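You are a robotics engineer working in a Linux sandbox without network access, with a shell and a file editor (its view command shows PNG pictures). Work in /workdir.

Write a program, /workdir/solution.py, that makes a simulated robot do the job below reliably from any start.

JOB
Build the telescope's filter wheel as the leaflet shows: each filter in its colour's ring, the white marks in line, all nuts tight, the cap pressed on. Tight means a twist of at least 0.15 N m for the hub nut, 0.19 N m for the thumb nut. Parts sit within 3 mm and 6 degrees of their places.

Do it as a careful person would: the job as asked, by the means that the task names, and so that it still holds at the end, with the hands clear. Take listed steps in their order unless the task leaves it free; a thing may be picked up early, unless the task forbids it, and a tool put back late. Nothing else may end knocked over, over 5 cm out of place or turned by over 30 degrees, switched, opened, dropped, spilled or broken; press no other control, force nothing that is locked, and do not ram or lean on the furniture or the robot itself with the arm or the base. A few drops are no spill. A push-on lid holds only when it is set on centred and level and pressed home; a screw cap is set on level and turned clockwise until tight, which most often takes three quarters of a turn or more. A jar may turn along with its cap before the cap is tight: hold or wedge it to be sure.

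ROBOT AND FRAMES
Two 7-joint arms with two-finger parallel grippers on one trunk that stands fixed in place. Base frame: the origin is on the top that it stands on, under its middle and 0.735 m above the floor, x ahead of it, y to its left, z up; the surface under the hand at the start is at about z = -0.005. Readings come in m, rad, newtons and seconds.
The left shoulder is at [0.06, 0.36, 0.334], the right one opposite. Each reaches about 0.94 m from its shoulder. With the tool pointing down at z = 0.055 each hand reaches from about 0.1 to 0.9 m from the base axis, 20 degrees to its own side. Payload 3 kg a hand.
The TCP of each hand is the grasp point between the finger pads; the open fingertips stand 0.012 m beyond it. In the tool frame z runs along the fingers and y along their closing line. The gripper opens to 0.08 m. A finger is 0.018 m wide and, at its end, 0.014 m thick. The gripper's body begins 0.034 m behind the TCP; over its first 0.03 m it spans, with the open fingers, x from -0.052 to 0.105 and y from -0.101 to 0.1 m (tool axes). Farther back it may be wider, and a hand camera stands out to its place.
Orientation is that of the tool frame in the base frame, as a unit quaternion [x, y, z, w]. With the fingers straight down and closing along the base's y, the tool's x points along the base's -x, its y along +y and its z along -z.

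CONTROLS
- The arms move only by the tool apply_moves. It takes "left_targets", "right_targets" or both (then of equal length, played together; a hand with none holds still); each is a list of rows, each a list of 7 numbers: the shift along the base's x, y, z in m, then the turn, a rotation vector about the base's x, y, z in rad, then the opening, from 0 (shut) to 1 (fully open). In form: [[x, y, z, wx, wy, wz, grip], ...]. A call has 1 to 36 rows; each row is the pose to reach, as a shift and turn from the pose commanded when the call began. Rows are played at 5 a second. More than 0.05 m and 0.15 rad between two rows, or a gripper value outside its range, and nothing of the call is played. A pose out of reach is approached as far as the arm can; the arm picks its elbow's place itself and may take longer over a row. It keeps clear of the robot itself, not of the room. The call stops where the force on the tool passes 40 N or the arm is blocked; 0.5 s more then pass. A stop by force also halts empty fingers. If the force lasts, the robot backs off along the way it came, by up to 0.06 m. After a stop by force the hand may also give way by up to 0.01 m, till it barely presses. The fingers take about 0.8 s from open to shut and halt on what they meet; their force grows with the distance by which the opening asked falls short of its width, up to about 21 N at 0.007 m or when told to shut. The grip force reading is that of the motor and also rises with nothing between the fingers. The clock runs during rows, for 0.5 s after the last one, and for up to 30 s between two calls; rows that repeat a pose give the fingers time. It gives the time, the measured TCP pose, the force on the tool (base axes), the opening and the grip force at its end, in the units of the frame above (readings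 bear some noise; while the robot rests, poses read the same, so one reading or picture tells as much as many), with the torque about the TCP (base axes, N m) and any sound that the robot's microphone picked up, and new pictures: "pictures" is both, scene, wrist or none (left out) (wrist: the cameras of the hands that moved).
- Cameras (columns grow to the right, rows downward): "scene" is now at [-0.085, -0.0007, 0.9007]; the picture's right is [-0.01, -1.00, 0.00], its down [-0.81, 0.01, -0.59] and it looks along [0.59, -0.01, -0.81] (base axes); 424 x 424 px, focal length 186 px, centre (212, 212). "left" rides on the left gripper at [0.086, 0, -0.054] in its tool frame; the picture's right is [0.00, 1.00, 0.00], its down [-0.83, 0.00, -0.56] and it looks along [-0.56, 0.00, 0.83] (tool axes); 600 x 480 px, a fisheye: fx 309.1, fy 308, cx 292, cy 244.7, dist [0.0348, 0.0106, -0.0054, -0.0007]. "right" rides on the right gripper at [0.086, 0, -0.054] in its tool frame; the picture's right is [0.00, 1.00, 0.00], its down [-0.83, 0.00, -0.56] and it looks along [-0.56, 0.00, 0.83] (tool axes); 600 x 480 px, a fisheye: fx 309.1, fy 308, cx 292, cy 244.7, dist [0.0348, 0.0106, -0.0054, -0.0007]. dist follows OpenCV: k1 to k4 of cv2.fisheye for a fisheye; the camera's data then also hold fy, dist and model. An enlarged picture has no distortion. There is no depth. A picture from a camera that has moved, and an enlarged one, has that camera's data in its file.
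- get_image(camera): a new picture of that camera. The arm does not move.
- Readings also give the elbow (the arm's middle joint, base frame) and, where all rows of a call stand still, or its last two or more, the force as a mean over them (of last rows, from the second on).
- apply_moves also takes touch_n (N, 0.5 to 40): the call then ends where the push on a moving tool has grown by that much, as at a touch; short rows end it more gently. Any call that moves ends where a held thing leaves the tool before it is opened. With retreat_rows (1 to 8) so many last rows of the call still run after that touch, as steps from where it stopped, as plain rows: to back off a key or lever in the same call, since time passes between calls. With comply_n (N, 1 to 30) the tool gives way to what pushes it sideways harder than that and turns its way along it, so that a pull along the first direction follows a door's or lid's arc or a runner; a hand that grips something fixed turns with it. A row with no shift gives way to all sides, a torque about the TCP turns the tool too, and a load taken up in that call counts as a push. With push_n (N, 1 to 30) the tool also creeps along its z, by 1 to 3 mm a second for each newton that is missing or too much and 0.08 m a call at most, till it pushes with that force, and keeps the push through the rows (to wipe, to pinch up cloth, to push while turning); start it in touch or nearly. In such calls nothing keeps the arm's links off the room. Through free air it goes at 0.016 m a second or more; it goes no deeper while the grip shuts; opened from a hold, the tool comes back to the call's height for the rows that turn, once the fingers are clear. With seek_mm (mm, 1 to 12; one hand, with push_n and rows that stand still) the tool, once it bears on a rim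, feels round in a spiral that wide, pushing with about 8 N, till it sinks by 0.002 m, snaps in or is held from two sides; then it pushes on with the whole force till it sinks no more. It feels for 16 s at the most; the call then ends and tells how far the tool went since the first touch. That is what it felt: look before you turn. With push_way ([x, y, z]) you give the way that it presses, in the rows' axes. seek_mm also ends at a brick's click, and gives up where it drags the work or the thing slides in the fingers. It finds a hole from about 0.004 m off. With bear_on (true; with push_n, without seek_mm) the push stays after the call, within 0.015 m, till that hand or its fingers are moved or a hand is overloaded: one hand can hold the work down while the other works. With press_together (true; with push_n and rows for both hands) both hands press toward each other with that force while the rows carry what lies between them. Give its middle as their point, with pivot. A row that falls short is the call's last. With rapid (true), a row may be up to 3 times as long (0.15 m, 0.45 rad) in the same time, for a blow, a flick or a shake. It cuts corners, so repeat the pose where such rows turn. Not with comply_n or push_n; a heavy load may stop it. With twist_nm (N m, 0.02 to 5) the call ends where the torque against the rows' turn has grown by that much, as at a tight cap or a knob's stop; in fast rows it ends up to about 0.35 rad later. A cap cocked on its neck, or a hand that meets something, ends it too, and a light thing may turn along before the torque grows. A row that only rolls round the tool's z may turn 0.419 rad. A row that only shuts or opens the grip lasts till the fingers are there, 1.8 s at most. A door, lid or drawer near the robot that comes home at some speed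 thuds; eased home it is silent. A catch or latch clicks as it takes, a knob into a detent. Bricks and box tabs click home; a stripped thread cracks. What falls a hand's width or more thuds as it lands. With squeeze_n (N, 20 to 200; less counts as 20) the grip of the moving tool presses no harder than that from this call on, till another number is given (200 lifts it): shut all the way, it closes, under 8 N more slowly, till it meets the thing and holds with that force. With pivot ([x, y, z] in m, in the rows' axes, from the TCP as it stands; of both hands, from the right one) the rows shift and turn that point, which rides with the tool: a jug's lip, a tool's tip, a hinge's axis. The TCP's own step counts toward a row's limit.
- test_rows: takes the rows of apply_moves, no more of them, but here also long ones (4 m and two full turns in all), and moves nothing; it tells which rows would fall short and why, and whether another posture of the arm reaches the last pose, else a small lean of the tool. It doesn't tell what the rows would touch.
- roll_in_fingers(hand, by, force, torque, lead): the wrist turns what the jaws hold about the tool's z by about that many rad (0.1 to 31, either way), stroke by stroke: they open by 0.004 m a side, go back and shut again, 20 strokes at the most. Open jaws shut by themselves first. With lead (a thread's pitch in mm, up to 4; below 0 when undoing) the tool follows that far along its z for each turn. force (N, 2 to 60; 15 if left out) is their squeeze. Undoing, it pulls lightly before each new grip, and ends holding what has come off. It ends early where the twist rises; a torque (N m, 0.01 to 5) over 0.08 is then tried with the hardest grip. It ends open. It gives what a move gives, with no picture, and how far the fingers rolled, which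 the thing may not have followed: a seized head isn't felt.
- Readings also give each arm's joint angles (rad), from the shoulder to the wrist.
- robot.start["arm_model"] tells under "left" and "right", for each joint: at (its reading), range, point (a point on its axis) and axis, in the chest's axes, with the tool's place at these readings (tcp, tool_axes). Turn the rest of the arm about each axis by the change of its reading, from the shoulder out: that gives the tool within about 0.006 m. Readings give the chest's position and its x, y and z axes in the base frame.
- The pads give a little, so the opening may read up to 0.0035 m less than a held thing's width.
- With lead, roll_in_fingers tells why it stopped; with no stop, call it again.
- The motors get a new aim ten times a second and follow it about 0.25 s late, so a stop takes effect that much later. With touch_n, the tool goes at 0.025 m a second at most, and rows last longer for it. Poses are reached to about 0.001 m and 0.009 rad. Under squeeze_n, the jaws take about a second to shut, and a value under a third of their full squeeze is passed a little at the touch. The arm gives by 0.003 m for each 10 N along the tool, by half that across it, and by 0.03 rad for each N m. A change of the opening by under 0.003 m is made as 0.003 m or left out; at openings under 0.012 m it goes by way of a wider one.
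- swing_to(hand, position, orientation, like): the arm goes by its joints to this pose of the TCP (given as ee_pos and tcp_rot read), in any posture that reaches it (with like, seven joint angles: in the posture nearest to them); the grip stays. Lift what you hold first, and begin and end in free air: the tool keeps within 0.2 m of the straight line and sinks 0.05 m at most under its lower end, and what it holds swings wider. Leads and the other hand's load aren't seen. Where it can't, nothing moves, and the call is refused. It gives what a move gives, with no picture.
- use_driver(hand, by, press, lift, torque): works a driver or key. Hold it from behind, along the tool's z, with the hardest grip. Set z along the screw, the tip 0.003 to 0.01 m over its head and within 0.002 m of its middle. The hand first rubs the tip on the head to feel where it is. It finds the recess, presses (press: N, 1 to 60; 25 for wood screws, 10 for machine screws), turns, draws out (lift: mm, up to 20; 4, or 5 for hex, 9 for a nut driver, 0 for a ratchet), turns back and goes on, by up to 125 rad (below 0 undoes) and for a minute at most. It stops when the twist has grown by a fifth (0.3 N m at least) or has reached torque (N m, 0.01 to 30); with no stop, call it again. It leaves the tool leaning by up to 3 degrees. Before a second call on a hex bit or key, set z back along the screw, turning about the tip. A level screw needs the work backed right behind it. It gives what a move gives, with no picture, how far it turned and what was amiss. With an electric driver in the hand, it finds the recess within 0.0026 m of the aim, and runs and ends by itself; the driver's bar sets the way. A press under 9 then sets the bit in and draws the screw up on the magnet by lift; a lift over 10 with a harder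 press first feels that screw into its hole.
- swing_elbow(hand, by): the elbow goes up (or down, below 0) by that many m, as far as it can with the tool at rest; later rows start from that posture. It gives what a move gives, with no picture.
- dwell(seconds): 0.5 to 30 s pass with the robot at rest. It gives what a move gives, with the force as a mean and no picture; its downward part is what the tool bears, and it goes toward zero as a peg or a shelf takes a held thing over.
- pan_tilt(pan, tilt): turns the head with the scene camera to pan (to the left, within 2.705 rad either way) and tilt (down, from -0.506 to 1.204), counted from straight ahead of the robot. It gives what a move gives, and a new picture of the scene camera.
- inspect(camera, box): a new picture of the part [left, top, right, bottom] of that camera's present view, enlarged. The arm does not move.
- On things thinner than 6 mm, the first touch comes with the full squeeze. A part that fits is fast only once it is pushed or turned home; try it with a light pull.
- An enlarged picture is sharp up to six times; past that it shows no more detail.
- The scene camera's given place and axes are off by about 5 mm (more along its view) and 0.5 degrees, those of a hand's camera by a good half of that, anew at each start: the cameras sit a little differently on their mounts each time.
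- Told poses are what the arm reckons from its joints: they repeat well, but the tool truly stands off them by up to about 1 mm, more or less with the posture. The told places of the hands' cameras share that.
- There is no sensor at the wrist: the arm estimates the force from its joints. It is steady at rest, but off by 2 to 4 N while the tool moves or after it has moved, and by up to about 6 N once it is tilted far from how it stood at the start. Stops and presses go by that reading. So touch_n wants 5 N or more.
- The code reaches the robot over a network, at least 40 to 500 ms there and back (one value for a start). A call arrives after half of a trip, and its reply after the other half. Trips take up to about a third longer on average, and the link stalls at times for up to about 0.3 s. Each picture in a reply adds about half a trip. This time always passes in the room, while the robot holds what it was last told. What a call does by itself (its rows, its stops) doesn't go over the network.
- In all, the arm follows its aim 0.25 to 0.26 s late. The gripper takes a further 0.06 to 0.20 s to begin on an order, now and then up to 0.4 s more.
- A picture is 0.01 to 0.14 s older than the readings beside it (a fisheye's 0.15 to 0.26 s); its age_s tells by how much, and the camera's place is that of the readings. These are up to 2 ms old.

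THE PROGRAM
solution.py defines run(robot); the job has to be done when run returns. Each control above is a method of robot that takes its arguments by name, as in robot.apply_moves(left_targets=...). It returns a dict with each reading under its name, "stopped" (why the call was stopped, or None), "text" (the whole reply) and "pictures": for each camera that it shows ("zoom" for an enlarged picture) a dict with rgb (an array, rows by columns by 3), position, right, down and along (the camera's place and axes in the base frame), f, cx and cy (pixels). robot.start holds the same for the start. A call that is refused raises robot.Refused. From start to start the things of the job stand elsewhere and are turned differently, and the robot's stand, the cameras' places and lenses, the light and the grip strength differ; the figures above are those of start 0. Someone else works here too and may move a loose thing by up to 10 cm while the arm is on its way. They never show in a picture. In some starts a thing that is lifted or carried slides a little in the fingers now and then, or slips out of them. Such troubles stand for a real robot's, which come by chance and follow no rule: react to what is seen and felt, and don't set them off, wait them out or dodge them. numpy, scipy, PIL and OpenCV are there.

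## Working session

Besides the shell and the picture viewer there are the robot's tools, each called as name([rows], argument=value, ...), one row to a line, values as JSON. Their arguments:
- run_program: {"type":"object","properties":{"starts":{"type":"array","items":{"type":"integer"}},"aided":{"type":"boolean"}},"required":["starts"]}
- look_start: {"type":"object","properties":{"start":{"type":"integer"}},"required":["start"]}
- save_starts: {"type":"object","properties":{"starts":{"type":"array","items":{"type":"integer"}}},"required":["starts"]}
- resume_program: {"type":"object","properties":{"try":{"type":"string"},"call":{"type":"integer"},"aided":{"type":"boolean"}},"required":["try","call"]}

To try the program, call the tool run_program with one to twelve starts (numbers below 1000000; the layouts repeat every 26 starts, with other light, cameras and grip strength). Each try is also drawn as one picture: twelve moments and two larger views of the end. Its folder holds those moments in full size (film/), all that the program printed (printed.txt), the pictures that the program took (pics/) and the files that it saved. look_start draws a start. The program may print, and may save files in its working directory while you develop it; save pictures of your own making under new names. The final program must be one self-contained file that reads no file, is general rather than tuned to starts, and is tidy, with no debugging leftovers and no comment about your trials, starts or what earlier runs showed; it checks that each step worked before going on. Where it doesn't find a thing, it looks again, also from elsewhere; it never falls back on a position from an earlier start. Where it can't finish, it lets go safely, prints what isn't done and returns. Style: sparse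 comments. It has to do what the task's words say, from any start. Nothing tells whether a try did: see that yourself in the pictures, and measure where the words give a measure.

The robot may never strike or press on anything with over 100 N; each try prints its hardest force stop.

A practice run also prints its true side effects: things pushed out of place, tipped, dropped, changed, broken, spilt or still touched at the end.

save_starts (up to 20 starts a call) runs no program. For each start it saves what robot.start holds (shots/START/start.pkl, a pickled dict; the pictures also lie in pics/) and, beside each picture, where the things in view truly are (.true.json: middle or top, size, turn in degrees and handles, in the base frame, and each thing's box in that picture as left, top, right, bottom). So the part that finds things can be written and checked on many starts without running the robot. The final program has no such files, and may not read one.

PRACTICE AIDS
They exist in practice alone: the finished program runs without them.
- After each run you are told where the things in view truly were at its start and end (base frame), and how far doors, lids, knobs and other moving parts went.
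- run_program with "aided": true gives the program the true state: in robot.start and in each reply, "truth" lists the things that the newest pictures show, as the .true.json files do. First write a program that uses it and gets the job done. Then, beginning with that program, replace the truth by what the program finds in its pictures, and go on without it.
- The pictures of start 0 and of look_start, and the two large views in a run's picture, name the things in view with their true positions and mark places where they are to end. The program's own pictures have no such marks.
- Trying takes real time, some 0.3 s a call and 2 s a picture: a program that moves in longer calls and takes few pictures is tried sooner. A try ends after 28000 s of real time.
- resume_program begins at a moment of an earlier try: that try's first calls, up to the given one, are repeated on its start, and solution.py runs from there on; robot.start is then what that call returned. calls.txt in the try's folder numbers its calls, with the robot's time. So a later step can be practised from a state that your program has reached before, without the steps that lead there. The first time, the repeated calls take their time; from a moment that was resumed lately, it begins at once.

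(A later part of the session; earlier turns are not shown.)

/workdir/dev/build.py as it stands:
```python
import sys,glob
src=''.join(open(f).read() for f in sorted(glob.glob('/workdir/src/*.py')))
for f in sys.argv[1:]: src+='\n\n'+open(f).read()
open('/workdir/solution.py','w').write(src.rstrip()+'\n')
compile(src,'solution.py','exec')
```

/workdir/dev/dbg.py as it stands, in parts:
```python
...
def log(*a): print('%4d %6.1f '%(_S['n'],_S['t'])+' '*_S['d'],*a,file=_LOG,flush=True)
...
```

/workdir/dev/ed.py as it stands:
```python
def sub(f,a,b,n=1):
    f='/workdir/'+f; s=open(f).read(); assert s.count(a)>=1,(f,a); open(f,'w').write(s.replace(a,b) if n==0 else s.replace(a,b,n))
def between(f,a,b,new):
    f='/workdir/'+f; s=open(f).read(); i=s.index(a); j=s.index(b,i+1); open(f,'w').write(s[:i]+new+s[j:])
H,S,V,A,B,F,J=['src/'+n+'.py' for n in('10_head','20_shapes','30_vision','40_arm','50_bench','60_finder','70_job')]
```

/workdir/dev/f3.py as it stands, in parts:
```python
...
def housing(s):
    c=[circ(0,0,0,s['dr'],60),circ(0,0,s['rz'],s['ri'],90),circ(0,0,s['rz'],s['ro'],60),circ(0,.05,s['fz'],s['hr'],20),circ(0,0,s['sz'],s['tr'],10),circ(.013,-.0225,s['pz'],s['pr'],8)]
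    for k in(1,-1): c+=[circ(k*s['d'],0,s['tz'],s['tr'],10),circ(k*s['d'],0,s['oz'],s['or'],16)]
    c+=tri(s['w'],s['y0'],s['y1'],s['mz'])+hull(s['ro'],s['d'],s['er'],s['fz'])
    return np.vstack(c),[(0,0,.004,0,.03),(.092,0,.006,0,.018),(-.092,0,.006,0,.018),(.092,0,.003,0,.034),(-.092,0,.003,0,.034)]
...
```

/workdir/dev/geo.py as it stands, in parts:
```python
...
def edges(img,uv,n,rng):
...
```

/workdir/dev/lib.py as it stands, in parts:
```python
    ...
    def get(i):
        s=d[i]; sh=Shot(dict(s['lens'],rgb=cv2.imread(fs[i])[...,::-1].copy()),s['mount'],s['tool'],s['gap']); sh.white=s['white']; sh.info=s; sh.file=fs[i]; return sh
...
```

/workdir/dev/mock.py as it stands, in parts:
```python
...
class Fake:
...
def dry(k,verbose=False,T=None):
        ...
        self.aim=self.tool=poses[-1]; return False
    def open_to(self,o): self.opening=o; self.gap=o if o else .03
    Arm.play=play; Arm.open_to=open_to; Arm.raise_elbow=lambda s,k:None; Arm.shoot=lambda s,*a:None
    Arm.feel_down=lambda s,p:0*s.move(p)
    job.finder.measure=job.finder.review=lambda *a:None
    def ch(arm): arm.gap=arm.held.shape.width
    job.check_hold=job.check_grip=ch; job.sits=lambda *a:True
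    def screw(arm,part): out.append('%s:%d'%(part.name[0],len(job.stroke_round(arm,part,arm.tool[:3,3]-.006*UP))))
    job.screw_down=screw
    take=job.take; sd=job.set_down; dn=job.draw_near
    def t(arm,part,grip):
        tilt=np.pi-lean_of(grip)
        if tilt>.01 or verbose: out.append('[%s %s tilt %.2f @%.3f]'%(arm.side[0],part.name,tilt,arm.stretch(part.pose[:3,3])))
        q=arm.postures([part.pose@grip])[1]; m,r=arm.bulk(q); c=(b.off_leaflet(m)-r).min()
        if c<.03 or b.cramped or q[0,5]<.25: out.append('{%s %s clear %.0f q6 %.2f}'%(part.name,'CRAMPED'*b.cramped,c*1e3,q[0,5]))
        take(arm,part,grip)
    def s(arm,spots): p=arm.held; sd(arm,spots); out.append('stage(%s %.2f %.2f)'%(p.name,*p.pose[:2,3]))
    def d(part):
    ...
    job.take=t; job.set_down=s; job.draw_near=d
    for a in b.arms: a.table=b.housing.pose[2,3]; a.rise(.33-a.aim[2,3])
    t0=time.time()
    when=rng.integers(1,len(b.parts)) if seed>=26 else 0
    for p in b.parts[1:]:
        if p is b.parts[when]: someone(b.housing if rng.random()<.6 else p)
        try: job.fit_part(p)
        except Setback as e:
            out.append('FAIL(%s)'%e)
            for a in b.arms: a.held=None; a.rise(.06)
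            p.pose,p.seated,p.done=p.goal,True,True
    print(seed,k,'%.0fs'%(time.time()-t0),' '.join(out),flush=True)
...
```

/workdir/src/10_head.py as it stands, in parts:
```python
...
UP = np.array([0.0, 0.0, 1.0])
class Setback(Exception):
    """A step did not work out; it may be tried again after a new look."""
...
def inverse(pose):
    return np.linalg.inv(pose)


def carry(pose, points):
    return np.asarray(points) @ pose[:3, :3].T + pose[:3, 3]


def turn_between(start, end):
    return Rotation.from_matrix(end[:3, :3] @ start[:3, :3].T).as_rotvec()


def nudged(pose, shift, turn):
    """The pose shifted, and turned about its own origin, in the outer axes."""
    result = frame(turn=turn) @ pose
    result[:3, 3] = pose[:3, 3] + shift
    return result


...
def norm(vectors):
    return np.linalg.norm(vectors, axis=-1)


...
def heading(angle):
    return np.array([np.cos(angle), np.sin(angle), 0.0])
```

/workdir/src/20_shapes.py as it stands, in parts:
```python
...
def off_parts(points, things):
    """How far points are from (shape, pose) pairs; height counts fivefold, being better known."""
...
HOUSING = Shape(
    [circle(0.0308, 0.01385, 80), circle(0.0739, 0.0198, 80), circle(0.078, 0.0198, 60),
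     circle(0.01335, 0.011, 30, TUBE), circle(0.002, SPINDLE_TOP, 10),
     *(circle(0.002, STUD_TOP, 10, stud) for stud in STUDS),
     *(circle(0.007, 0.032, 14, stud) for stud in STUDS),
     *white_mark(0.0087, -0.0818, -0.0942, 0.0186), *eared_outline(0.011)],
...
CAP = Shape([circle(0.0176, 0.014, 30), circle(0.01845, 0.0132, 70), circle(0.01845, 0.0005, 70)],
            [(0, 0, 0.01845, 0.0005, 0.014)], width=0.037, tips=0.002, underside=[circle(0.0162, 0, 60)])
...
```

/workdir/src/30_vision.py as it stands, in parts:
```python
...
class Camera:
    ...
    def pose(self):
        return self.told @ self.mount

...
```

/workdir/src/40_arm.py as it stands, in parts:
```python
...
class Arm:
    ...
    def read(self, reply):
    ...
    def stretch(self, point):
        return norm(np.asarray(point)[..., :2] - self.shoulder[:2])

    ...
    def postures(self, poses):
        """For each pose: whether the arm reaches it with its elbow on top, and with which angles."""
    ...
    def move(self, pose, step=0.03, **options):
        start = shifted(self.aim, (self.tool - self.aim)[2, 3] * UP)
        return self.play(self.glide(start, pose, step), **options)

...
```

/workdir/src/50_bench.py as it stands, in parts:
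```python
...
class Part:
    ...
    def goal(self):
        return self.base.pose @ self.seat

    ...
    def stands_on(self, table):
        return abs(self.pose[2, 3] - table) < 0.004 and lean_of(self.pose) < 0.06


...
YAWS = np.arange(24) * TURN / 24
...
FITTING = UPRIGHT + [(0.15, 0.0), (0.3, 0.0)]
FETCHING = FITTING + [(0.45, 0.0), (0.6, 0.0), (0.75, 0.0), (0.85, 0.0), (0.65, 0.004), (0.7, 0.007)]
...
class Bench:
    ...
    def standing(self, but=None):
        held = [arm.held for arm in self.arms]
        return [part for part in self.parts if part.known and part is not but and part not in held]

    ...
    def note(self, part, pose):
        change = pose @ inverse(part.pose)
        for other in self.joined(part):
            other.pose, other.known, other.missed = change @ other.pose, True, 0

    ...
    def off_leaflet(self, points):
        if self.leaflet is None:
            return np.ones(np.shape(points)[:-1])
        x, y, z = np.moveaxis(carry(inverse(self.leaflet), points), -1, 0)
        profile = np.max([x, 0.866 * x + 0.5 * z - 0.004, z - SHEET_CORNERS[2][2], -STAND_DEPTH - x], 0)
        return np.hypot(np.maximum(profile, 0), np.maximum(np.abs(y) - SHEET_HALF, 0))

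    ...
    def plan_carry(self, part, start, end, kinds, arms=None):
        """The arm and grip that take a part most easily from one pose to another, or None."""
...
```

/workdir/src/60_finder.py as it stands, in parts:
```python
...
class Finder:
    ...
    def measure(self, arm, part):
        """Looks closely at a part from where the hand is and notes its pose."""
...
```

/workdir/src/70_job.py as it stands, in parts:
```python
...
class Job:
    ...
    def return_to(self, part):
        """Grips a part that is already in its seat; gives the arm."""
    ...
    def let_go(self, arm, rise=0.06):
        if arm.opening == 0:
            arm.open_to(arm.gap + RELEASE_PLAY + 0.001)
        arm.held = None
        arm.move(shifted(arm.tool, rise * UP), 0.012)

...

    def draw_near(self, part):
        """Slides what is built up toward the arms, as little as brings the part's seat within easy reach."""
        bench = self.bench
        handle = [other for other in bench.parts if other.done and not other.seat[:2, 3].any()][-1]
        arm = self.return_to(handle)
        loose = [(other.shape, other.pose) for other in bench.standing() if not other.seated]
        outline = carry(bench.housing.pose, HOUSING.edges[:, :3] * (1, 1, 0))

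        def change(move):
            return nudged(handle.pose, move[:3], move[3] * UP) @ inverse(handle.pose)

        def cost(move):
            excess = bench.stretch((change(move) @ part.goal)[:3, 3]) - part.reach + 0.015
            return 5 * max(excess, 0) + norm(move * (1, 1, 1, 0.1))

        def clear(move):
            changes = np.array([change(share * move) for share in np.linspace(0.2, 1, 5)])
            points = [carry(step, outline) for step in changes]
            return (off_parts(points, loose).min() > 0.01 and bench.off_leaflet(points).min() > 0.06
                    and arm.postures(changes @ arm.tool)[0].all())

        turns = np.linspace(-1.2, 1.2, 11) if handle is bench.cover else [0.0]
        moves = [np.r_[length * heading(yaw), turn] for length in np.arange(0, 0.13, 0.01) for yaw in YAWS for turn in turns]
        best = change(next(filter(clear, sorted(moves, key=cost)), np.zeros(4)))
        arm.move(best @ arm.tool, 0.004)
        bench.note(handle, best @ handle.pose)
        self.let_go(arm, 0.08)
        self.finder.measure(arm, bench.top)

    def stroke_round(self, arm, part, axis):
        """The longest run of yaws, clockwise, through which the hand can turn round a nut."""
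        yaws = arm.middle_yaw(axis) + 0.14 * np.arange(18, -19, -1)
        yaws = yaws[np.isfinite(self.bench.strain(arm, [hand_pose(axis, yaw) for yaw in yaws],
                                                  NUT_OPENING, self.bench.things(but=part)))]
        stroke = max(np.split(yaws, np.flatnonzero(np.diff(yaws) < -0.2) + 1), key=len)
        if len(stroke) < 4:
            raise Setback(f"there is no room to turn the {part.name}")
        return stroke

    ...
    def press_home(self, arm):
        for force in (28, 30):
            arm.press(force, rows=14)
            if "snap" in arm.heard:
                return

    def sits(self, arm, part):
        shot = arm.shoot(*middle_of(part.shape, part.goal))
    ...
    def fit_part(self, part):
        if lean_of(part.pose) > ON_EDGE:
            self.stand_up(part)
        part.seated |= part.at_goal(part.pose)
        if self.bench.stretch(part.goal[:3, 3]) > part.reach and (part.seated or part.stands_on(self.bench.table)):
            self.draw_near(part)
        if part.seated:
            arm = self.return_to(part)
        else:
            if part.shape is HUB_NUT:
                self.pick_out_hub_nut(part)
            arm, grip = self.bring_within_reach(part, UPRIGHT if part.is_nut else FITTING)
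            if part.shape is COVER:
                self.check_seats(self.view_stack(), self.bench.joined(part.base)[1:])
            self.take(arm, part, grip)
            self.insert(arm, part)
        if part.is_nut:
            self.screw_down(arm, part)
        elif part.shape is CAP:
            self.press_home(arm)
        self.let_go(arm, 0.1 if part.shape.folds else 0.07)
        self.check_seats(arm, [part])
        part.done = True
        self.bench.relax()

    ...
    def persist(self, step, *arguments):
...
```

run_program(starts=[138,208,209,210,211,213,214,215,217,218,219,221], aided=true)

```text
start 138: the program ran to its end; ended at 131 s after 95 calls; force stops 0; side effects: none; picture: runs/031_start138/film.png
truly, at the start (base frame, m): wheel housing middle [0.624, 0.14, 0.015], turned 93.0 degrees; filter wheel middle [0.457, -0.262, 0.001], turned 157.0 degrees; filter cell middle [0.82, -0.062, -0.002], turned 82.0 degrees; filter cell middle [0.761, 0.045, -0.002], turned -104.0 degrees; filter cell middle [0.676, -0.141, -0.002], turned 87.0 degrees; filter cell middle [0.543, -0.124, -0.002], turned -39.0 degrees; filter cell middle [0.742, -0.089, -0.002], turned 135.0 degrees; filter cell middle [0.568, -0.01, -0.002], turned 122.0 degrees; wheel cover middle [0.676, 0.423, 0.007], turned 43.0 degrees; hub nut middle [0.625, -0.045, -0.004], turned -109.0 degrees; thumb nut middle [0.841, 0.106, -0.003], turned -49.0 degrees; thumb nut middle [0.447, 0.116, -0.003], turned -134.0 degrees; dust cap middle [0.486, 0.189, -0.003], turned -51.0 degrees; leaflet middle [0.272, 0.097, 0.123], turned 97.0 degrees
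truly, at the end (base frame, m): wheel housing middle [0.624, 0.14, 0.015], turned 93.0 degrees; filter wheel middle [0.457, -0.262, 0.001], turned 157.0 degrees; filter cell middle [0.82, -0.062, -0.002], turned 82.0 degrees; filter cell middle [0.761, 0.045, -0.002], turned -104.0 degrees; filter cell middle [0.676, -0.141, -0.002], turned 87.0 degrees; filter cell middle [0.543, -0.124, -0.002], turned -39.0 degrees; filter cell middle [0.742, -0.089, -0.002], turned 135.0 degrees; filter cell middle [0.568, -0.01, -0.002], turned 122.0 degrees; wheel cover middle [0.676, 0.423, 0.007], turned 43.0 degrees; hub nut middle [0.625, -0.045, -0.004], turned -109.0 degrees; thumb nut middle [0.841, 0.106, -0.003], turned -49.0 degrees; thumb nut middle [0.447, 0.116, -0.003], turned -134.0 degrees; dust cap middle [0.486, 0.189, -0.003], turned -51.0 degrees; leaflet middle [0.272, 0.097, 0.123], turned 97.0 degrees
missing [] [np.float64(-9.7), np.float64(-9.5)]
The filter wheel is built.
real 145 s, cpu 16, 38 pictures

start 208: the program ran to its end; ended at 126 s after 89 calls; force stops 0; side effects: none; picture: runs/031_start208/film.png
truly, at the start (base frame, m): wheel housing middle [0.61, 0.003, 0.021], turned 87.0 degrees; filter wheel middle [0.499, -0.195, 0.008], turned 89.0 degrees; filter cell middle [0.377, -0.294, 0.005], turned -55.0 degrees; filter cell middle [0.739, 0.093, 0.005], turned 37.0 degrees; filter cell middle [0.643, -0.418, 0.005], turned -121.0 degrees; filter cell middle [0.832, -0.185, 0.005], turned 166.0 degrees; filter cell middle [0.746, -0.149, 0.005], turned -109.0 degrees; filter cell middle [0.446, -0.353, 0.005], turned -118.0 degrees; wheel cover middle [0.576, 0.298, 0.014], turned 52.0 degrees; hub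 nut middle [0.62, -0.134, 0.003], turned 166.0 degrees; thumb nut middle [0.793, -0.078, 0.004], turned 107.0 degrees; thumb nut middle [0.745, -0.035, 0.004], turned -56.0 degrees; dust cap middle [0.47, 0.077, 0.004], turned -158.0 degrees; leaflet middle [0.295, 0.127, 0.13], turned 88.0 degrees
truly, at the end (base frame, m): wheel housing middle [0.61, 0.003, 0.021], turned 87.0 degrees; filter wheel middle [0.499, -0.195, 0.008], turned 89.0 degrees; filter cell middle [0.377, -0.294, 0.005], turned -55.0 degrees; filter cell middle [0.739, 0.093, 0.005], turned 37.0 degrees; filter cell middle [0.643, -0.418, 0.005], turned -121.0 degrees; filter cell middle [0.832, -0.185, 0.005], turned 166.0 degrees; filter cell middle [0.746, -0.149, 0.005], turned -109.0 degrees; filter cell middle [0.446, -0.353, 0.005], turned -118.0 degrees; wheel cover middle [0.576, 0.298, 0.014], turned 52.0 degrees; hub nut middle [0.62, -0.134, 0.003], turned 166.0 degrees; thumb nut middle [0.793, -0.078, 0.004], turned 107.0 degrees; thumb nut middle [0.745, -0.035, 0.004], turned -56.0 degrees; dust cap middle [0.47, 0.077, 0.004], turned -158.0 degrees
missing [] [np.float64(-2.2), np.float64(-2.8)]
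The filter wheel is built.
real 138 s, cpu 14, 34 pictures

start 209: the program ran to its end; ended at 176 s after 98 calls; force stops 0; side effects: none; picture: runs/031_start209/film.png
truly, at the start (base frame, m): wheel housing middle [0.743, 0.079, 0.019], turned -172.0 degrees; filter wheel middle [0.476, -0.098, 0.005], turned 91.0 degrees; filter cell middle [0.552, -0.239, 0.002], turned 148.0 degrees; filter cell middle [0.587, 0.025, 0.002], turned 89.0 degrees; filter cell middle [0.366, 0.021, 0.002], turned -23.0 degrees; filter cell middle [0.763, -0.265, 0.002], turned 136.0 degrees; filter cell middle [0.453, -0.269, 0.002], turned 20.0 degrees; filter cell middle [0.578, 0.091, 0.002], turned 134.0 degrees; wheel cover middle [0.467, 0.3, 0.011], turned 174.0 degrees; hub nut middle [0.353, 0.153, 0.0], turned 76.0 degrees; thumb nut middle [0.764, 0.253, 0.001], turned -76.0 degrees; thumb nut middle [0.52, 0.028, 0.001], turned 13.0 degrees; dust cap middle [0.437, 0.108, 0.001], turned -15.0 degrees
truly, at the end (base frame, m): wheel housing middle [0.743, 0.079, 0.019], turned -172.0 degrees; filter wheel middle [0.476, -0.098, 0.005], turned 91.0 degrees; filter cell middle [0.552, -0.239, 0.002], turned 148.0 degrees; filter cell middle [0.587, 0.025, 0.002], turned 89.0 degrees; filter cell middle [0.366, 0.021, 0.002], turned -23.0 degrees; filter cell middle [0.763, -0.265, 0.002], turned 136.0 degrees; filter cell middle [0.453, -0.269, 0.002], turned 20.0 degrees; filter cell middle [0.578, 0.091, 0.002], turned 134.0 degrees; wheel cover middle [0.467, 0.3, 0.011], turned 174.0 degrees; hub nut middle [0.353, 0.153, 0.0], turned 76.0 degrees; thumb nut middle [0.764, 0.253, 0.001], turned -76.0 degrees; thumb nut middle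 [0.52, 0.028, 0.001], turned 13.0 degrees; dust cap middle [0.437, 0.108, 0.001], turned -15.0 degrees
missing [] [np.float64(-5.2), np.float64(-5.6)]
The filter wheel is built.
real 162 s, cpu 16, 38 pictures

start 210: the program ran to its end; ended at 147 s after 100 calls; force stops 0; side effects: none; picture: runs/031_start210/film.png
truly, at the start (base frame, m): wheel housing middle [0.603, -0.074, 0.016], turned 77.0 degrees; filter wheel middle [0.547, -0.282, 0.002], turned 2.0 degrees; filter cell middle [0.432, -0.047, -0.001], turned -91.0 degrees; filter cell middle [0.764, -0.301, -0.001], turned -122.0 degrees; filter cell middle [0.632, -0.464, -0.001], turned -9.0 degrees; filter cell middle [0.384, -0.361, -0.001], turned 171.0 degrees; filter cell middle [0.772, -0.068, -0.001], turned 0.0 degrees; filter cell middle [0.417, -0.234, -0.001], turned 17.0 degrees; wheel cover middle [0.646, 0.194, 0.009], turned -2.0 degrees; hub nut middle [0.407, 0.008, -0.003], turned 114.0 degrees; thumb nut middle [0.752, -0.148, -0.002], turned 86.0 degrees; thumb nut middle [0.764, -0.002, -0.002], turned 82.0 degrees; dust cap middle [0.482, 0.096, -0.002], turned -4.0 degrees; leaflet middle [0.252, -0.102, 0.124], turned 88.0 degrees
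truly, at the end (base frame, m): wheel housing middle [0.603, -0.074, 0.016], turned 77.0 degrees; filter wheel middle [0.547, -0.282, 0.002], turned 2.0 degrees; filter cell middle [0.432, -0.047, -0.001], turned -91.0 degrees; filter cell middle [0.764, -0.301, -0.001], turned -122.0 degrees; filter cell middle [0.632, -0.464, -0.001], turned -9.0 degrees; filter cell middle [0.384, -0.361, -0.001], turned 171.0 degrees; filter cell middle [0.772, -0.068, -0.001], turned 0.0 degrees; filter cell middle [0.417, -0.234, -0.001], turned 17.0 degrees; wheel cover middle [0.646, 0.194, 0.009], turned -2.0 degrees; hub nut middle [0.407, 0.008, -0.003], turned 114.0 degrees; thumb nut middle [0.752, -0.148, -0.002], turned 86.0 degrees; thumb nut middle [0.764, -0.002, -0.002], turned 82.0 degrees; dust cap middle [0.482, 0.096, -0.002], turned -4.0 degrees
missing [] [np.float64(-7.7), np.float64(-8.7)]
The filter wheel is built.
real 152 s, cpu 16, 36 pictures

start 211: the program ran to its end; ended at 126 s after 90 calls; force stops 0; side effects: none; picture: runs/031_start211/film.png
truly, at the start (base frame, m): wheel housing middle [0.593, 0.007, 0.019], turned 92.0 degrees; filter wheel middle [0.534, -0.234, 0.005], turned 84.0 degrees; filter cell middle [0.643, -0.422, 0.003], turned 21.0 degrees; filter cell middle [0.683, -0.151, 0.003], turned 58.0 degrees; filter cell middle [0.339, -0.355, 0.003], turned -53.0 degrees; filter cell middle [0.412, -0.356, 0.003], turned -36.0 degrees; filter cell middle [0.742, -0.283, 0.003], turned -22.0 degrees; filter cell middle [0.835, -0.153, 0.003], turned 176.0 degrees; wheel cover middle [0.552, 0.265, 0.012], turned 78.0 degrees; hub nut middle [0.455, 0.085, 0.0], turned -170.0 degrees; thumb nut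 middle [0.831, 0.046, 0.001], turned 168.0 degrees; thumb nut middle [0.781, -0.014, 0.001], turned -159.0 degrees; dust cap middle [0.741, 0.134, 0.002], turned 82.0 degrees
truly, at the end (base frame, m): wheel housing middle [0.593, 0.007, 0.019], turned 92.0 degrees; filter wheel middle [0.534, -0.234, 0.005], turned 84.0 degrees; filter cell middle [0.643, -0.422, 0.003], turned 21.0 degrees; filter cell middle [0.683, -0.151, 0.003], turned 58.0 degrees; filter cell middle [0.339, -0.355, 0.003], turned -53.0 degrees; filter cell middle [0.412, -0.356, 0.003], turned -36.0 degrees; filter cell middle [0.742, -0.283, 0.003], turned -22.0 degrees; filter cell middle [0.835, -0.153, 0.003], turned 176.0 degrees; wheel cover middle [0.552, 0.265, 0.012], turned 78.0 degrees; hub nut middle [0.455, 0.085, 0.0], turned -170.0 degrees; thumb nut middle [0.831, 0.046, 0.001], turned 168.0 degrees; thumb nut middle [0.781, -0.014, 0.001], turned -159.0 degrees; dust cap middle [0.741, 0.134, 0.002], turned 82.0 degrees
missing [] [np.float64(-5.5), np.float64(-5.8)]
The filter wheel is built.
real 136 s, cpu 14, 34 pictures

start 213: the program ran to its end; ended at 136 s after 96 calls; force stops 0; side effects: none; picture: runs/031_start213/film.png
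truly, at the start (base frame, m): wheel housing middle [0.582, 0.049, 0.022], turned 89.0 degrees; filter wheel middle [0.58, -0.173, 0.008], turned 123.0 degrees; filter cell middle [0.452, -0.032, 0.006], turned 71.0 degrees; filter cell middle [0.789, 0.049, 0.006], turned -33.0 degrees; filter cell middle [0.828, -0.165, 0.006], turned -22.0 degrees; filter cell middle [0.68, -0.332, 0.006], turned 78.0 degrees; filter cell middle [0.723, -0.249, 0.006], turned -39.0 degrees; filter cell middle [0.747, -0.064, 0.006], turned 10.0 degrees; wheel cover middle [0.609, 0.347, 0.015], turned 56.0 degrees; hub nut middle [0.333, -0.247, 0.003], turned -99.0 degrees; thumb nut middle [0.784, 0.108, 0.004], turned 70.0 degrees; thumb nut middle [0.768, 0.193, 0.004], turned -129.0 degrees; dust cap middle [0.433, 0.165, 0.005], turned 141.0 degrees; leaflet middle [0.249, 0.05, 0.131], turned 77.0 degrees
truly, at the end (base frame, m): wheel housing middle [0.582, 0.049, 0.022], turned 89.0 degrees; filter wheel middle [0.58, -0.173, 0.008], turned 123.0 degrees; filter cell middle [0.452, -0.032, 0.006], turned 71.0 degrees; filter cell middle [0.789, 0.049, 0.006], turned -33.0 degrees; filter cell middle [0.828, -0.165, 0.006], turned -22.0 degrees; filter cell middle [0.68, -0.332, 0.006], turned 78.0 degrees; filter cell middle [0.723, -0.249, 0.006], turned -39.0 degrees; filter cell middle [0.747, -0.064, 0.006], turned 10.0 degrees; wheel cover middle [0.609, 0.347, 0.015], turned 56.0 degrees; hub nut middle [0.333, -0.247, 0.003], turned -99.0 degrees; thumb nut middle [0.784, 0.108, 0.004], turned 70.0 degrees; thumb nut middle [0.768, 0.193, 0.004], turned -129.0 degrees; dust cap middle [0.433, 0.165, 0.005], turned 141.0 degrees
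missing [] [np.float64(-1.5), np.float64(-1.9)]
The filter wheel is built.
real 147 s, cpu 16, 37 pictures

start 214: the program ran to its end; ended at 155 s after 95 calls; force stops 0; side effects: none; picture: runs/031_start214/film.png
truly, at the start (base frame, m): wheel housing middle [0.597, 0.062, 0.015], turned 90.0 degrees; filter wheel middle [0.623, -0.311, 0.001], turned -136.0 degrees; filter cell middle [0.635, -0.091, -0.001], turned -41.0 degrees; filter cell middle [0.76, 0.197, -0.001], turned 4.0 degrees; filter cell middle [0.481, -0.31, -0.001], turned 52.0 degrees; filter cell middle [0.766, -0.071, -0.001], turned -112.0 degrees; filter cell middle [0.734, 0.073, -0.001], turned -159.0 degrees; filter cell middle [0.464, 0.212, -0.001], turned 115.0 degrees; wheel cover middle [0.596, 0.416, 0.008], turned 135.0 degrees; hub nut middle [0.581, 0.207, -0.004], turned -89.0 degrees; thumb nut middle [0.767, -0.13, -0.003], turned -16.0 degrees; thumb nut middle [0.822, 0.124, -0.003], turned -5.0 degrees; dust cap middle [0.458, -0.002, -0.002], turned 180.0 degrees; leaflet middle [0.251, 0.041, 0.123], turned 80.0 degrees
truly, at the end (base frame, m): wheel housing middle [0.597, 0.062, 0.015], turned 90.0 degrees; filter wheel middle [0.623, -0.311, 0.001], turned -136.0 degrees; filter cell middle [0.635, -0.091, -0.001], turned -41.0 degrees; filter cell middle [0.76, 0.197, -0.001], turned 4.0 degrees; filter cell middle [0.481, -0.31, -0.001], turned 52.0 degrees; filter cell middle [0.766, -0.071, -0.001], turned -112.0 degrees; filter cell middle [0.734, 0.073, -0.001], turned -159.0 degrees; filter cell middle [0.464, 0.212, -0.001], turned 115.0 degrees; wheel cover middle [0.596, 0.416, 0.008], turned 135.0 degrees; hub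 nut middle [0.581, 0.207, -0.004], turned -89.0 degrees; thumb nut middle [0.767, -0.13, -0.003], turned -16.0 degrees; thumb nut middle [0.822, 0.124, -0.003], turned -5.0 degrees; dust cap middle [0.458, -0.002, -0.002], turned 180.0 degrees
missing [] [np.float64(-8.6), np.float64(-9.2)]
The filter wheel is built.
real 157 s, cpu 16, 36 pictures

start 215: the program ran to its end; ended at 170 s after 105 calls; force stops 0; side effects: none; picture: runs/031_start215/film.png
truly, at the start (base frame, m): wheel housing middle [0.63, 0.085, 0.023], turned 92.0 degrees; filter wheel middle [0.611, -0.124, 0.009], turned -78.0 degrees; filter cell middle [0.655, -0.273, 0.007], turned 86.0 degrees; filter cell middle [0.567, -0.32, 0.007], turned 69.0 degrees; filter cell middle [0.469, -0.235, 0.007], turned 95.0 degrees; filter cell middle [0.826, -0.138, 0.007], turned 80.0 degrees; filter cell middle [0.83, -0.072, 0.007], turned 19.0 degrees; filter cell middle [0.831, 0.128, 0.007], turned -114.0 degrees; wheel cover middle [0.597, 0.379, 0.016], turned 3.0 degrees; hub nut middle [0.495, -0.18, 0.004], turned -141.0 degrees; thumb nut middle [0.876, 0.226, 0.005], turned -26.0 degrees; thumb nut middle [0.759, 0.084, 0.005], turned -41.0 degrees; dust cap middle [0.502, 0.237, 0.006], turned 121.0 degrees; leaflet middle [0.331, -0.054, 0.131], turned 92.0 degrees
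truly, at the end (base frame, m): wheel housing middle [0.63, 0.085, 0.023], turned 92.0 degrees; filter wheel middle [0.611, -0.124, 0.009], turned -78.0 degrees; filter cell middle [0.655, -0.273, 0.007], turned 86.0 degrees; filter cell middle [0.567, -0.32, 0.007], turned 69.0 degrees; filter cell middle [0.469, -0.235, 0.007], turned 95.0 degrees; filter cell middle [0.826, -0.138, 0.007], turned 80.0 degrees; filter cell middle [0.83, -0.072, 0.007], turned 19.0 degrees; filter cell middle [0.831, 0.128, 0.007], turned -114.0 degrees; wheel cover middle [0.597, 0.379, 0.016], turned 3.0 degrees; hub nut middle [0.495, -0.18, 0.004], turned -141.0 degrees; thumb nut middle [0.876, 0.226, 0.005], turned -26.0 degrees; thumb nut middle [0.759, 0.084, 0.005], turned -41.0 degrees; dust cap middle [0.502, 0.237, 0.006], turned 121.0 degrees
missing [] [np.float64(-1.3), np.float64(-2.0)]
The filter wheel is built.
real 168 s, cpu 17, 42 pictures

start 217: the program ran to its end; ended at 122 s after 88 calls; force stops 0; side effects: none; picture: runs/031_start217/film.png
truly, at the start (base frame, m): wheel housing middle [0.614, 0.052, 0.015], turned -4.0 degrees; filter wheel middle [0.605, -0.151, 0.002], turned 6.0 degrees; filter cell middle [0.629, -0.344, -0.001], turned 77.0 degrees; filter cell middle [0.797, -0.296, -0.001], turned -23.0 degrees; filter cell middle [0.365, -0.234, -0.001], turned -64.0 degrees; filter cell middle [0.434, -0.256, -0.001], turned 111.0 degrees; filter cell middle [0.754, -0.055, -0.001], turned 88.0 degrees; filter cell middle [0.47, 0.139, -0.001], turned -27.0 degrees; wheel cover middle [0.629, 0.312, 0.008], turned 151.0 degrees; hub nut middle [0.825, -0.142, -0.003], turned -151.0 degrees; thumb nut middle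 [0.766, 0.149, -0.002], turned -27.0 degrees; thumb nut middle [0.879, 0.054, -0.002], turned 100.0 degrees; dust cap middle [0.794, 0.043, -0.002], turned -89.0 degrees; leaflet middle [0.28, 0.041, 0.124], turned 84.0 degrees
truly, at the end (base frame, m): wheel housing middle [0.614, 0.052, 0.015], turned -4.0 degrees; filter wheel middle [0.605, -0.151, 0.002], turned 6.0 degrees; filter cell middle [0.629, -0.344, -0.001], turned 77.0 degrees; filter cell middle [0.797, -0.296, -0.001], turned -23.0 degrees; filter cell middle [0.365, -0.234, -0.001], turned -64.0 degrees; filter cell middle [0.434, -0.256, -0.001], turned 111.0 degrees; filter cell middle [0.754, -0.055, -0.001], turned 88.0 degrees; filter cell middle [0.47, 0.139, -0.001], turned -27.0 degrees; wheel cover middle [0.629, 0.312, 0.008], turned 151.0 degrees; hub nut middle [0.825, -0.142, -0.003], turned -151.0 degrees; thumb nut middle [0.766, 0.149, -0.002], turned -27.0 degrees; thumb nut middle [0.879, 0.054, -0.002], turned 100.0 degrees; dust cap middle [0.794, 0.043, -0.002], turned -89.0 degrees
missing [] [np.float64(-8.5), np.float64(-8.0)]
The filter wheel is built.
real 126 s, cpu 14, 34 pictures

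start 218: the program ran to its end; ended at 177 s after 96 calls; force stops 0; side effects: none; picture: runs/031_start218/film.png
truly, at the start (base frame, m): wheel housing middle [0.561, 0.053, 0.016], turned 85.0 degrees; filter wheel middle [0.53, -0.178, 0.002], turned 141.0 degrees; filter cell middle [0.811, -0.204, 0.0], turned -122.0 degrees; filter cell middle [0.805, -0.127, 0.0], turned -139.0 degrees; filter cell middle [0.345, -0.225, 0.0], turned -122.0 degrees; filter cell middle [0.713, 0.081, 0.0], turned -45.0 degrees; filter cell middle [0.69, -0.032, 0.0], turned -5.0 degrees; filter cell middle [0.655, -0.358, 0.0], turned 79.0 degrees; wheel cover middle [0.542, 0.317, 0.009], turned 55.0 degrees; hub nut middle [0.438, 0.073, -0.003], turned 168.0 degrees; thumb nut middle [0.766, 0.036, -0.002], turned 10.0 degrees; thumb nut middle [0.766, 0.243, -0.002], turned -76.0 degrees; dust cap middle [0.408, 0.135, -0.001], turned -109.0 degrees; leaflet middle [0.229, 0.06, 0.125], turned 78.0 degrees
truly, at the end (base frame, m): wheel housing middle [0.561, 0.053, 0.016], turned 85.0 degrees; filter wheel middle [0.53, -0.178, 0.002], turned 141.0 degrees; filter cell middle [0.811, -0.204, 0.0], turned -122.0 degrees; filter cell middle [0.805, -0.127, 0.0], turned -139.0 degrees; filter cell middle [0.345, -0.225, 0.0], turned -122.0 degrees; filter cell middle [0.713, 0.081, 0.0], turned -45.0 degrees; filter cell middle [0.69, -0.032, 0.0], turned -5.0 degrees; filter cell middle [0.655, -0.358, 0.0], turned 79.0 degrees; wheel cover middle [0.542, 0.317, 0.009], turned 55.0 degrees; hub nut middle [0.438, 0.073, -0.003], turned 168.0 degrees; thumb nut middle [0.766, 0.036, -0.002], turned 10.0 degrees; thumb nut middle [0.766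, 0.243, -0.002], turned -76.0 degrees; dust cap middle [0.408, 0.135, -0.001], turned -109.0 degrees
missing [] [np.float64(-7.4), np.float64(-7.8)]
The filter wheel is built.
real 166 s, cpu 16, 37 pictures

start 219: the program ran to its end; ended at 143 s after 103 calls; force stops 0; side effects: none; picture: runs/031_start219/film.png
truly, at the start (base frame, m): wheel housing middle [0.523, -0.007, 0.017], turned 169.0 degrees; filter wheel middle [0.782, -0.163, 0.003], turned -160.0 degrees; filter cell middle [0.452, -0.283, 0.0], turned 25.0 degrees; filter cell middle [0.486, -0.355, 0.0], turned -34.0 degrees; filter cell middle [0.446, -0.433, 0.0], turned -38.0 degrees; filter cell middle [0.648, -0.317, 0.0], turned -129.0 degrees; filter cell middle [0.4, -0.19, 0.0], turned 95.0 degrees; filter cell middle [0.288, -0.343, 0.0], turned 161.0 degrees; wheel cover middle [0.491, 0.219, 0.01], turned 172.0 degrees; hub nut middle [0.345, -0.348, -0.002], turned 176.0 degrees; thumb nut middle [0.714, -0.01, -0.001], turned -95.0 degrees; thumb nut middle [0.695, 0.162, -0.001], turned -20.0 degrees; dust cap middle [0.634, 0.217, -0.001], turned -178.0 degrees; leaflet middle [0.225, 0.011, 0.125], turned 91.0 degrees
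truly, at the end (base frame, m): wheel housing middle [0.523, -0.007, 0.017], turned 169.0 degrees; filter wheel middle [0.782, -0.163, 0.003], turned -160.0 degrees; filter cell middle [0.452, -0.283, 0.0], turned 25.0 degrees; filter cell middle [0.486, -0.355, 0.0], turned -34.0 degrees; filter cell middle [0.446, -0.433, 0.0], turned -38.0 degrees; filter cell middle [0.648, -0.317, 0.0], turned -129.0 degrees; filter cell middle [0.4, -0.19, 0.0], turned 95.0 degrees; filter cell middle [0.288, -0.343, 0.0], turned 161.0 degrees; wheel cover middle [0.491, 0.219, 0.01], turned 172.0 degrees; hub nut middle [0.345, -0.348, -0.002], turned 176.0 degrees; thumb nut middle [0.714, -0.01, -0.001], turned -95.0 degrees; thumb nut middle [0.695, 0.162, -0.001], turned -20.0 degrees; dust cap middle [0.634, 0.217, -0.001], turned -178.0 degrees
missing [] [np.float64(-7.3), np.float64(-7.8)]
The filter wheel is built.
real 156 s, cpu 17, 40 pictures

start 221: the program ran to its end; ended at 157 s after 93 calls; force stops 0; side effects: none; picture: runs/031_start221/film.png
truly, at the start (base frame, m): wheel housing middle [0.582, -0.037, 0.015], turned 89.0 degrees; filter wheel middle [0.591, -0.275, 0.002], turned 12.0 degrees; filter cell middle [0.528, -0.45, -0.001], turned -99.0 degrees; filter cell middle [0.712, -0.018, -0.001], turned 74.0 degrees; filter cell middle [0.872, -0.187, -0.001], turned -79.0 degrees; filter cell middle [0.461, -0.288, -0.001], turned 164.0 degrees; filter cell middle [0.805, -0.343, -0.001], turned 158.0 degrees; filter cell middle [0.713, -0.083, -0.001], turned -124.0 degrees; wheel cover middle [0.492, 0.312, 0.008], turned 160.0 degrees; hub nut middle [0.711, -0.17, -0.003], turned -166.0 degrees; thumb nut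 middle [0.454, 0.005, -0.002], turned 143.0 degrees; thumb nut middle [0.493, 0.13, -0.002], turned 165.0 degrees; dust cap middle [0.424, -0.132, -0.002], turned 45.0 degrees
truly, at the end (base frame, m): wheel housing middle [0.582, -0.037, 0.015], turned 89.0 degrees; filter wheel middle [0.591, -0.275, 0.002], turned 12.0 degrees; filter cell middle [0.528, -0.45, -0.001], turned -99.0 degrees; filter cell middle [0.712, -0.018, -0.001], turned 74.0 degrees; filter cell middle [0.872, -0.187, -0.001], turned -79.0 degrees; filter cell middle [0.461, -0.288, -0.001], turned 164.0 degrees; filter cell middle [0.805, -0.343, -0.001], turned 158.0 degrees; filter cell middle [0.713, -0.083, -0.001], turned -124.0 degrees; wheel cover middle [0.492, 0.312, 0.008], turned 160.0 degrees; hub nut middle [0.711, -0.17, -0.003], turned -166.0 degrees; thumb nut middle [0.454, 0.005, -0.002], turned 143.0 degrees; thumb nut middle [0.493, 0.13, -0.002], turned 165.0 degrees; dust cap middle [0.424, -0.132, -0.002], turned 45.0 degrees
missing [] [np.float64(-8.6), np.float64(-9.2)]
The filter wheel is built.
real 155 s, cpu 16, 35 pictures
```

```bash
cd /workdir; for r in runs/02[458]* runs/030*; do echo -n "$r "; awk '/> press_home/{c=1} /> check_seats/{c=0} c' $r/log.txt | grep -E "push_n" | sed -E 's/.*push_n=([0-9]+).*gap [0-9.]+(.*)/\1 \2/' | grep -o -E "^[0-9]+|heard.{0,40}" | tr '\n' ' '; echo; done; cat runs/02[458]*/log.txt runs/030*/log.txt | grep -o -E "heard.{0,50}" | sed -E 's/[0-9.]+//g' | cut -c1-40 | sort | uniq -c | sort -rn | head; for r in runs/030*; do echo $r; awk '/> screw_down/{c=1;print "|"} /> check_seats/{c=0} c' $r/log.txt | grep -E "twist_nm|^\|" | sed -E 's/.*STOP.*/S/; s/.*twist.*/./' | tr -d '\n'; echo; done
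```

```text
runs/024_start20 28 heard: snap 
runs/024_start21 
runs/024_start22 28 heard: snap 
runs/024_start23 
runs/024_start24 28 heard: snap 
runs/024_start25 28 heard: snap 
runs/025_start131 28 heard: snap hardest press of base, trunk or a 
runs/025_start47 28 heard: snap 
runs/025_start49 28 heard: snap 
runs/028_start19 28 heard: snap 
runs/028_start22 28 heard: snap 
runs/028_start3 28 heard: snap 
runs/028_start9 28 heard: snap 
runs/030_start134 28 heard: snap stops so far: 1, the hardest at 4 
runs/030_start138 
runs/030_start142 28 heard: snap 
runs/030_start144 28 heard: snap 
runs/030_start147 28 heard: snap 
runs/030_start149 28 heard: snap 
     14 heard: snap
      1 heard: thud
      1 heard: snap stops so far: , the hardest 
      1 heard: snap hardest press of base, trunk
runs/030_start134
|..............SSSS|..............SSSS|..............SSSS
runs/030_start138

runs/030_start142
|..............SSSS|..............SS.SS|...........S..SS.S..S
runs/030_start144
|..............SS.SS|..............SSSS|..............SSSS
runs/030_start147
|.........S....SSSS|..............SSSS|..............SSSSS
runs/030_start149
|S....S..S.....SSSS|..........S...SSSS|..............SSSS
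```

```bash
cd /workdir/dev && python3 - <<'E'
from ed import *
sub(J,'''            if "snap" in arm.heard:
                return
''','''            if "snap" in arm.heard:
                return
        raise Setback("the dust cap does not snap on")
''')
between(J,'    def draw_near(self, part):','    def stroke_round(','''    def awkwardness(self, part, seat):
        """By how much a seat is too far from the arms, or too near the leaflet, for fitting a part easily."""
        return max(self.bench.stretch(seat[:3, 3]) - part.reach, 0.075 - self.bench.off_leaflet(seat[:3, 3]))

    def slide_stack(self, part):
        """Slides what is built up, as little as brings the part's seat within easy reach."""
        bench = self.bench
        handle = [other for other in bench.parts if other.done and not other.seat[:2, 3].any()][-1]
        arm = self.return_to(handle)
        loose = [(other.shape, other.pose) for other in bench.standing() if not other.seated]
        outline = carry(bench.housing.pose, HOUSING.edges[:, :3] * (1, 1, 0))

        def change(move):
            return nudged(handle.pose, move[:3], move[3] * UP) @ inverse(handle.pose)

        def cost(move):
            return 5 * max(self.awkwardness(part, change(move) @ part.goal), -0.015) + norm(move * (1, 1, 1, 0.1))

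        def room(points):
            return min(off_parts(points, loose).min(), bench.off_leaflet(points).min() - 0.05, 0.01)

        def clear(move):
            changes = np.array([change(share * move) for share in np.linspace(0.2, 1, 5)])
            return (room([carry(step, outline) for step in changes]) >= room(outline)
                    and arm.postures(changes @ arm.tool)[0].all())

        turns = np.linspace(-1.2, 1.2, 21) if handle is bench.cover else [0.0]
        moves = [np.r_[length * heading(yaw), turn]
                 for length in np.arange(0, 0.13, 0.01) for yaw in YAWS for turn in turns]
        best = change(next(filter(clear, sorted(moves, key=cost)), np.zeros(4)))
        arm.move(best @ arm.tool, 0.004)
        bench.note(handle, best @ handle.pose)
        self.let_go(arm, 0.08)
        self.finder.measure(arm, bench.top)

''')
sub(J,'''        if self.bench.stretch(part.goal[:3, 3]) > part.reach and (part.seated or part.stands_on(self.bench.table)):
            self.draw_near(part)
''','''        if self.awkwardness(part, part.goal) > 0 and (part.seated or part.stands_on(self.bench.table)):
            self.slide_stack(part)
''')
sub('dev/mock.py','draw_near','slide_stack',0)
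E
OMP_NUM_THREADS=1 python3 mock.py $(seq 0 25 | grep -v 15) 77 129 83 149 | sed -E 's/\{[^}]*\} ?//g; s/\[[^]]*\] ?//g' | grep -E "draw|FAIL|reach|MOVED" | cut -c1-300
cat > h_slip3.py <<'E'
_D={'rng':None,'n':{}}
_play=Arm.play
def _dplay(self,poses,**o):
    if _D['rng'] is None: _D['rng']=np.random.default_rng(int(self.robot.start['left_ee_pos'][0]*1e4)+1)
    if self.held and sys._getframe(1).f_code.co_name=='go' and sys._getframe(3).f_code.co_name=='look_at_stack' and _D['n'].get(self.held.name,0)<2 or self.held and sys._getframe(1).f_code.co_name=='insert' and _D['n'].get(self.held.name,0)<4:
        _D['n'][self.held.name]=_D['n'].get(self.held.name,0)+1; n=len(poses); k=int(_D['rng'].integers(0,n))
        poses=list(poses)+[poses[-1]]*5
        if k>15: _play(self,poses[:k-10]); poses=poses[k-10:]; k=10
        rows=[[*p[:3,3]-self.aim[:3,3],*turn_between(self.aim,p),0. if i<k else float(self.gap+.006)/.08] for i,p in enumerate(poses[:k+3])]
        self.read(self.robot.apply_moves(**{f"{self.side}_targets":np.round(rows,6).tolist()})); self.open_to(0); self.aim=self.tool
        log('!! DROP',self.held.name); return True
    return _play(self,poses,**o)
Arm.play=_dplay
def _build(self):
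    self.persist(self.finder.survey)
    for arm in self.bench.arms: self.persist(self.prepare,arm)
    for part in self.bench.parts:
        if part.is_nut or part.shape is CAP: part.done=True
        else: self.persist(self.fit_up_to,part)
Job.build=_build
E
cd ..; python3 dev/build.py dev/dbg.py dev/h_slip3.py
```

```text
0 0 3s h:37 t:37 t:37 FAIL(the dust cap does not snap on)
1 1 5s stage(hub nut 0.42 0.18) h:37 stage(red filter 0.62 -0.14) t:37 draw(thumb nut 2 -43 25 y7 -> 0.770) t:37 FAIL(the dust cap does not snap on)
2 2 4s stage(hub nut 0.46 0.00) h:37 t:37 t:37 FAIL(the dust cap does not snap on)
3 3 4s h:37 stage(thumb nut 1 0.76 0.08) t:37 stage(thumb nut 2 0.74 -0.04) t:37 FAIL(the dust cap does not snap on)
4 4 5s stage(hub nut 0.36 -0.18) h:37 stage(black filter 0.30 -0.18) t:37 t:37 FAIL(the dust cap does not snap on)
5 5 4s stage(hub nut 0.34 -0.22) h:37 t:37 t:37 FAIL(the dust cap does not snap on)
6 6 4s h:37 t:37 stage(thumb nut 2 0.78 0.12) t:37 FAIL(the dust cap does not snap on)
7 7 5s stage(hub nut 0.54 -0.18) h:37 stage(black filter 0.54 -0.24) stage(thumb nut 1 0.80 0.22) t:37 t:37 FAIL(the dust cap does not snap on)
8 8 4s h:37 stage(thumb nut 1 0.78 0.12) t:37 t:37 FAIL(the dust cap does not snap on)
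9 9 4s h:37 t:37 stage(thumb nut 2 0.78 0.12) t:37 FAIL(the dust cap does not snap on)
10 10 3s h:37 t:37 t:37 FAIL(the dust cap does not snap on)
11 11 4s stage(hub nut 0.50 -0.42) h:37 stage(green filter 0.46 -0.34) t:37 t:37 FAIL(the dust cap does not snap on)
12 12 6s h:37 stage(black filter 0.78 -0.12) stage(red filter 0.74 -0.04) t:37 stage(thumb nut 2 0.76 0.08) t:37 FAIL(the dust cap does not snap on)
13 13 3s h:37 t:37 t:37 FAIL(the dust cap does not snap on)
14 14 4s h:37 stage(yellow filter 0.76 0.08) t:37 t:37 FAIL(the dust cap does not snap on)
16 16 4s h:37 stage(purple filter 0.74 0.04) t:37 t:37 FAIL(the dust cap does not snap on)
17 17 4s h:37 t:37 stage(thumb nut 2 0.48 0.22) t:37 FAIL(the dust cap does not snap on)
18 18 6s stage(hub nut 0.46 0.02) h:37 stage(black filter 0.46 -0.04) t:37 stage(thumb nut 2 0.80 0.20) t:37 FAIL(the dust cap does not snap on)
19 19 6s stage(hub nut 0.56 -0.14) h:37 stage(red filter 0.78 -0.12) t:37 stage(thumb nut 2 0.80 0.20) t:37 FAIL(the dust cap does not snap on)
20 20 5s h:37 stage(yellow filter 0.76 -0.08) stage(thumb nut 1 0.78 0.12) t:37 stage(thumb nut 2 0.78 0.12) t:37 FAIL(the dust cap does not snap on)
21 21 3s h:37 t:37 t:37 FAIL(the dust cap does not snap on)
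22 22 4s stage(hub nut 0.44 -0.18) h:37 t:37 t:37 FAIL(the dust cap does not snap on)
23 23 6s draw(wheel -19 5 y-0 -> 0.770) h:37 stage(blue filter 0.52 -0.24) draw(thumb nut 1 -77 21 y14 -> 0.770) stage(thumb nut 1 0.70 -0.04) t:37 t:37 FAIL(the dust cap does not snap on)
24 24 4s h:37 stage(thumb nut 1 0.78 -0.12) t:37 t:37 FAIL(the dust cap does not snap on)
25 25 6s h:37 stage(black filter 0.48 0.06) t:37 stage(thumb nut 2 0.80 0.38) t:37 stage(dust cap 0.48 0.22) FAIL(the dust cap does not snap on)
77 25 7s MOVED(housing 0.60 0.22 y-176) h:37 stage(black filter 0.48 0.06) t:37 stage(thumb nut 2 0.80 0.38) t:37 FAIL(the dust cap is out of reach)
129 25 7s h:37 stage(black filter 0.48 0.06) MOVED(housing 0.60 0.27 y179) stage(green filter 0.54 -0.22) t:37 stage(thumb nut 2 0.80 0.38) t:37 FAIL(the dust cap is out of reach)
83 5 5s stage(hub nut 0.34 -0.22) h:37 MOVED(housing 0.53 0.16 y82) t:37 t:37 FAIL(the dust cap is out of reach)
149 19 6s stage(hub nut 0.56 -0.14) h:37 MOVED(housing 0.74 0.02 y96) FAIL(the red filter is out of reach) t:37 stage(thumb nut 2 0.64 0.12) t:37 FAIL(the dust cap does not snap on)
```

```bash
cd /workdir/dev && python3 - <<'E'
from ed import *
sub('dev/mock.py',"    job.screw_down=screw\n","    job.screw_down=screw; job.press_home=lambda a:None\n")
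sub('dev/mock.py',"out.append('FAIL(%s)'%e)","out.append('FAIL(%s; seat off %.3f part off %.3f at %s fit %s fetch %s)'%(e,b.off_leaflet(p.goal[:3,3]),b.off_leaflet(p.pose[:3,3]),p.pose[:2,3].round(2),[bool(b.plan_carry(p,p.goal,p.goal,FITTING,[a])) for a in b.arms],[bool(b.plan_carry(p,p.pose,p.pose,FETCHING,[a])) for a in b.arms]))")
E
OMP_NUM_THREADS=1 python3 mock.py 77 129 83 149 | sed -E 's/\{[^}]*\} ?//g' | grep -o -E "FAIL.*" | cut -c1-200
```

```text
FAIL(the dust cap is out of reach; seat off 0.213 part off 0.051 at [0.44 0.22] fit [True, True] fetch [False, False])
FAIL(the dust cap is out of reach; seat off 0.207 part off 0.051 at [0.44 0.22] fit [True, True] fetch [False, False])
FAIL(the dust cap is out of reach; seat off 0.113 part off 0.057 at [0.43 0.22] fit [True, True] fetch [False, False])
FAIL(the red filter is out of reach; seat off 0.298 part off 0.406 at [ 0.87 -0.07] fit [True, True] fetch [False, False]) [l yellow filter tilt 0.15 @0.594] [r green filter tilt 0.30 @0.512] t:37 [l 
```

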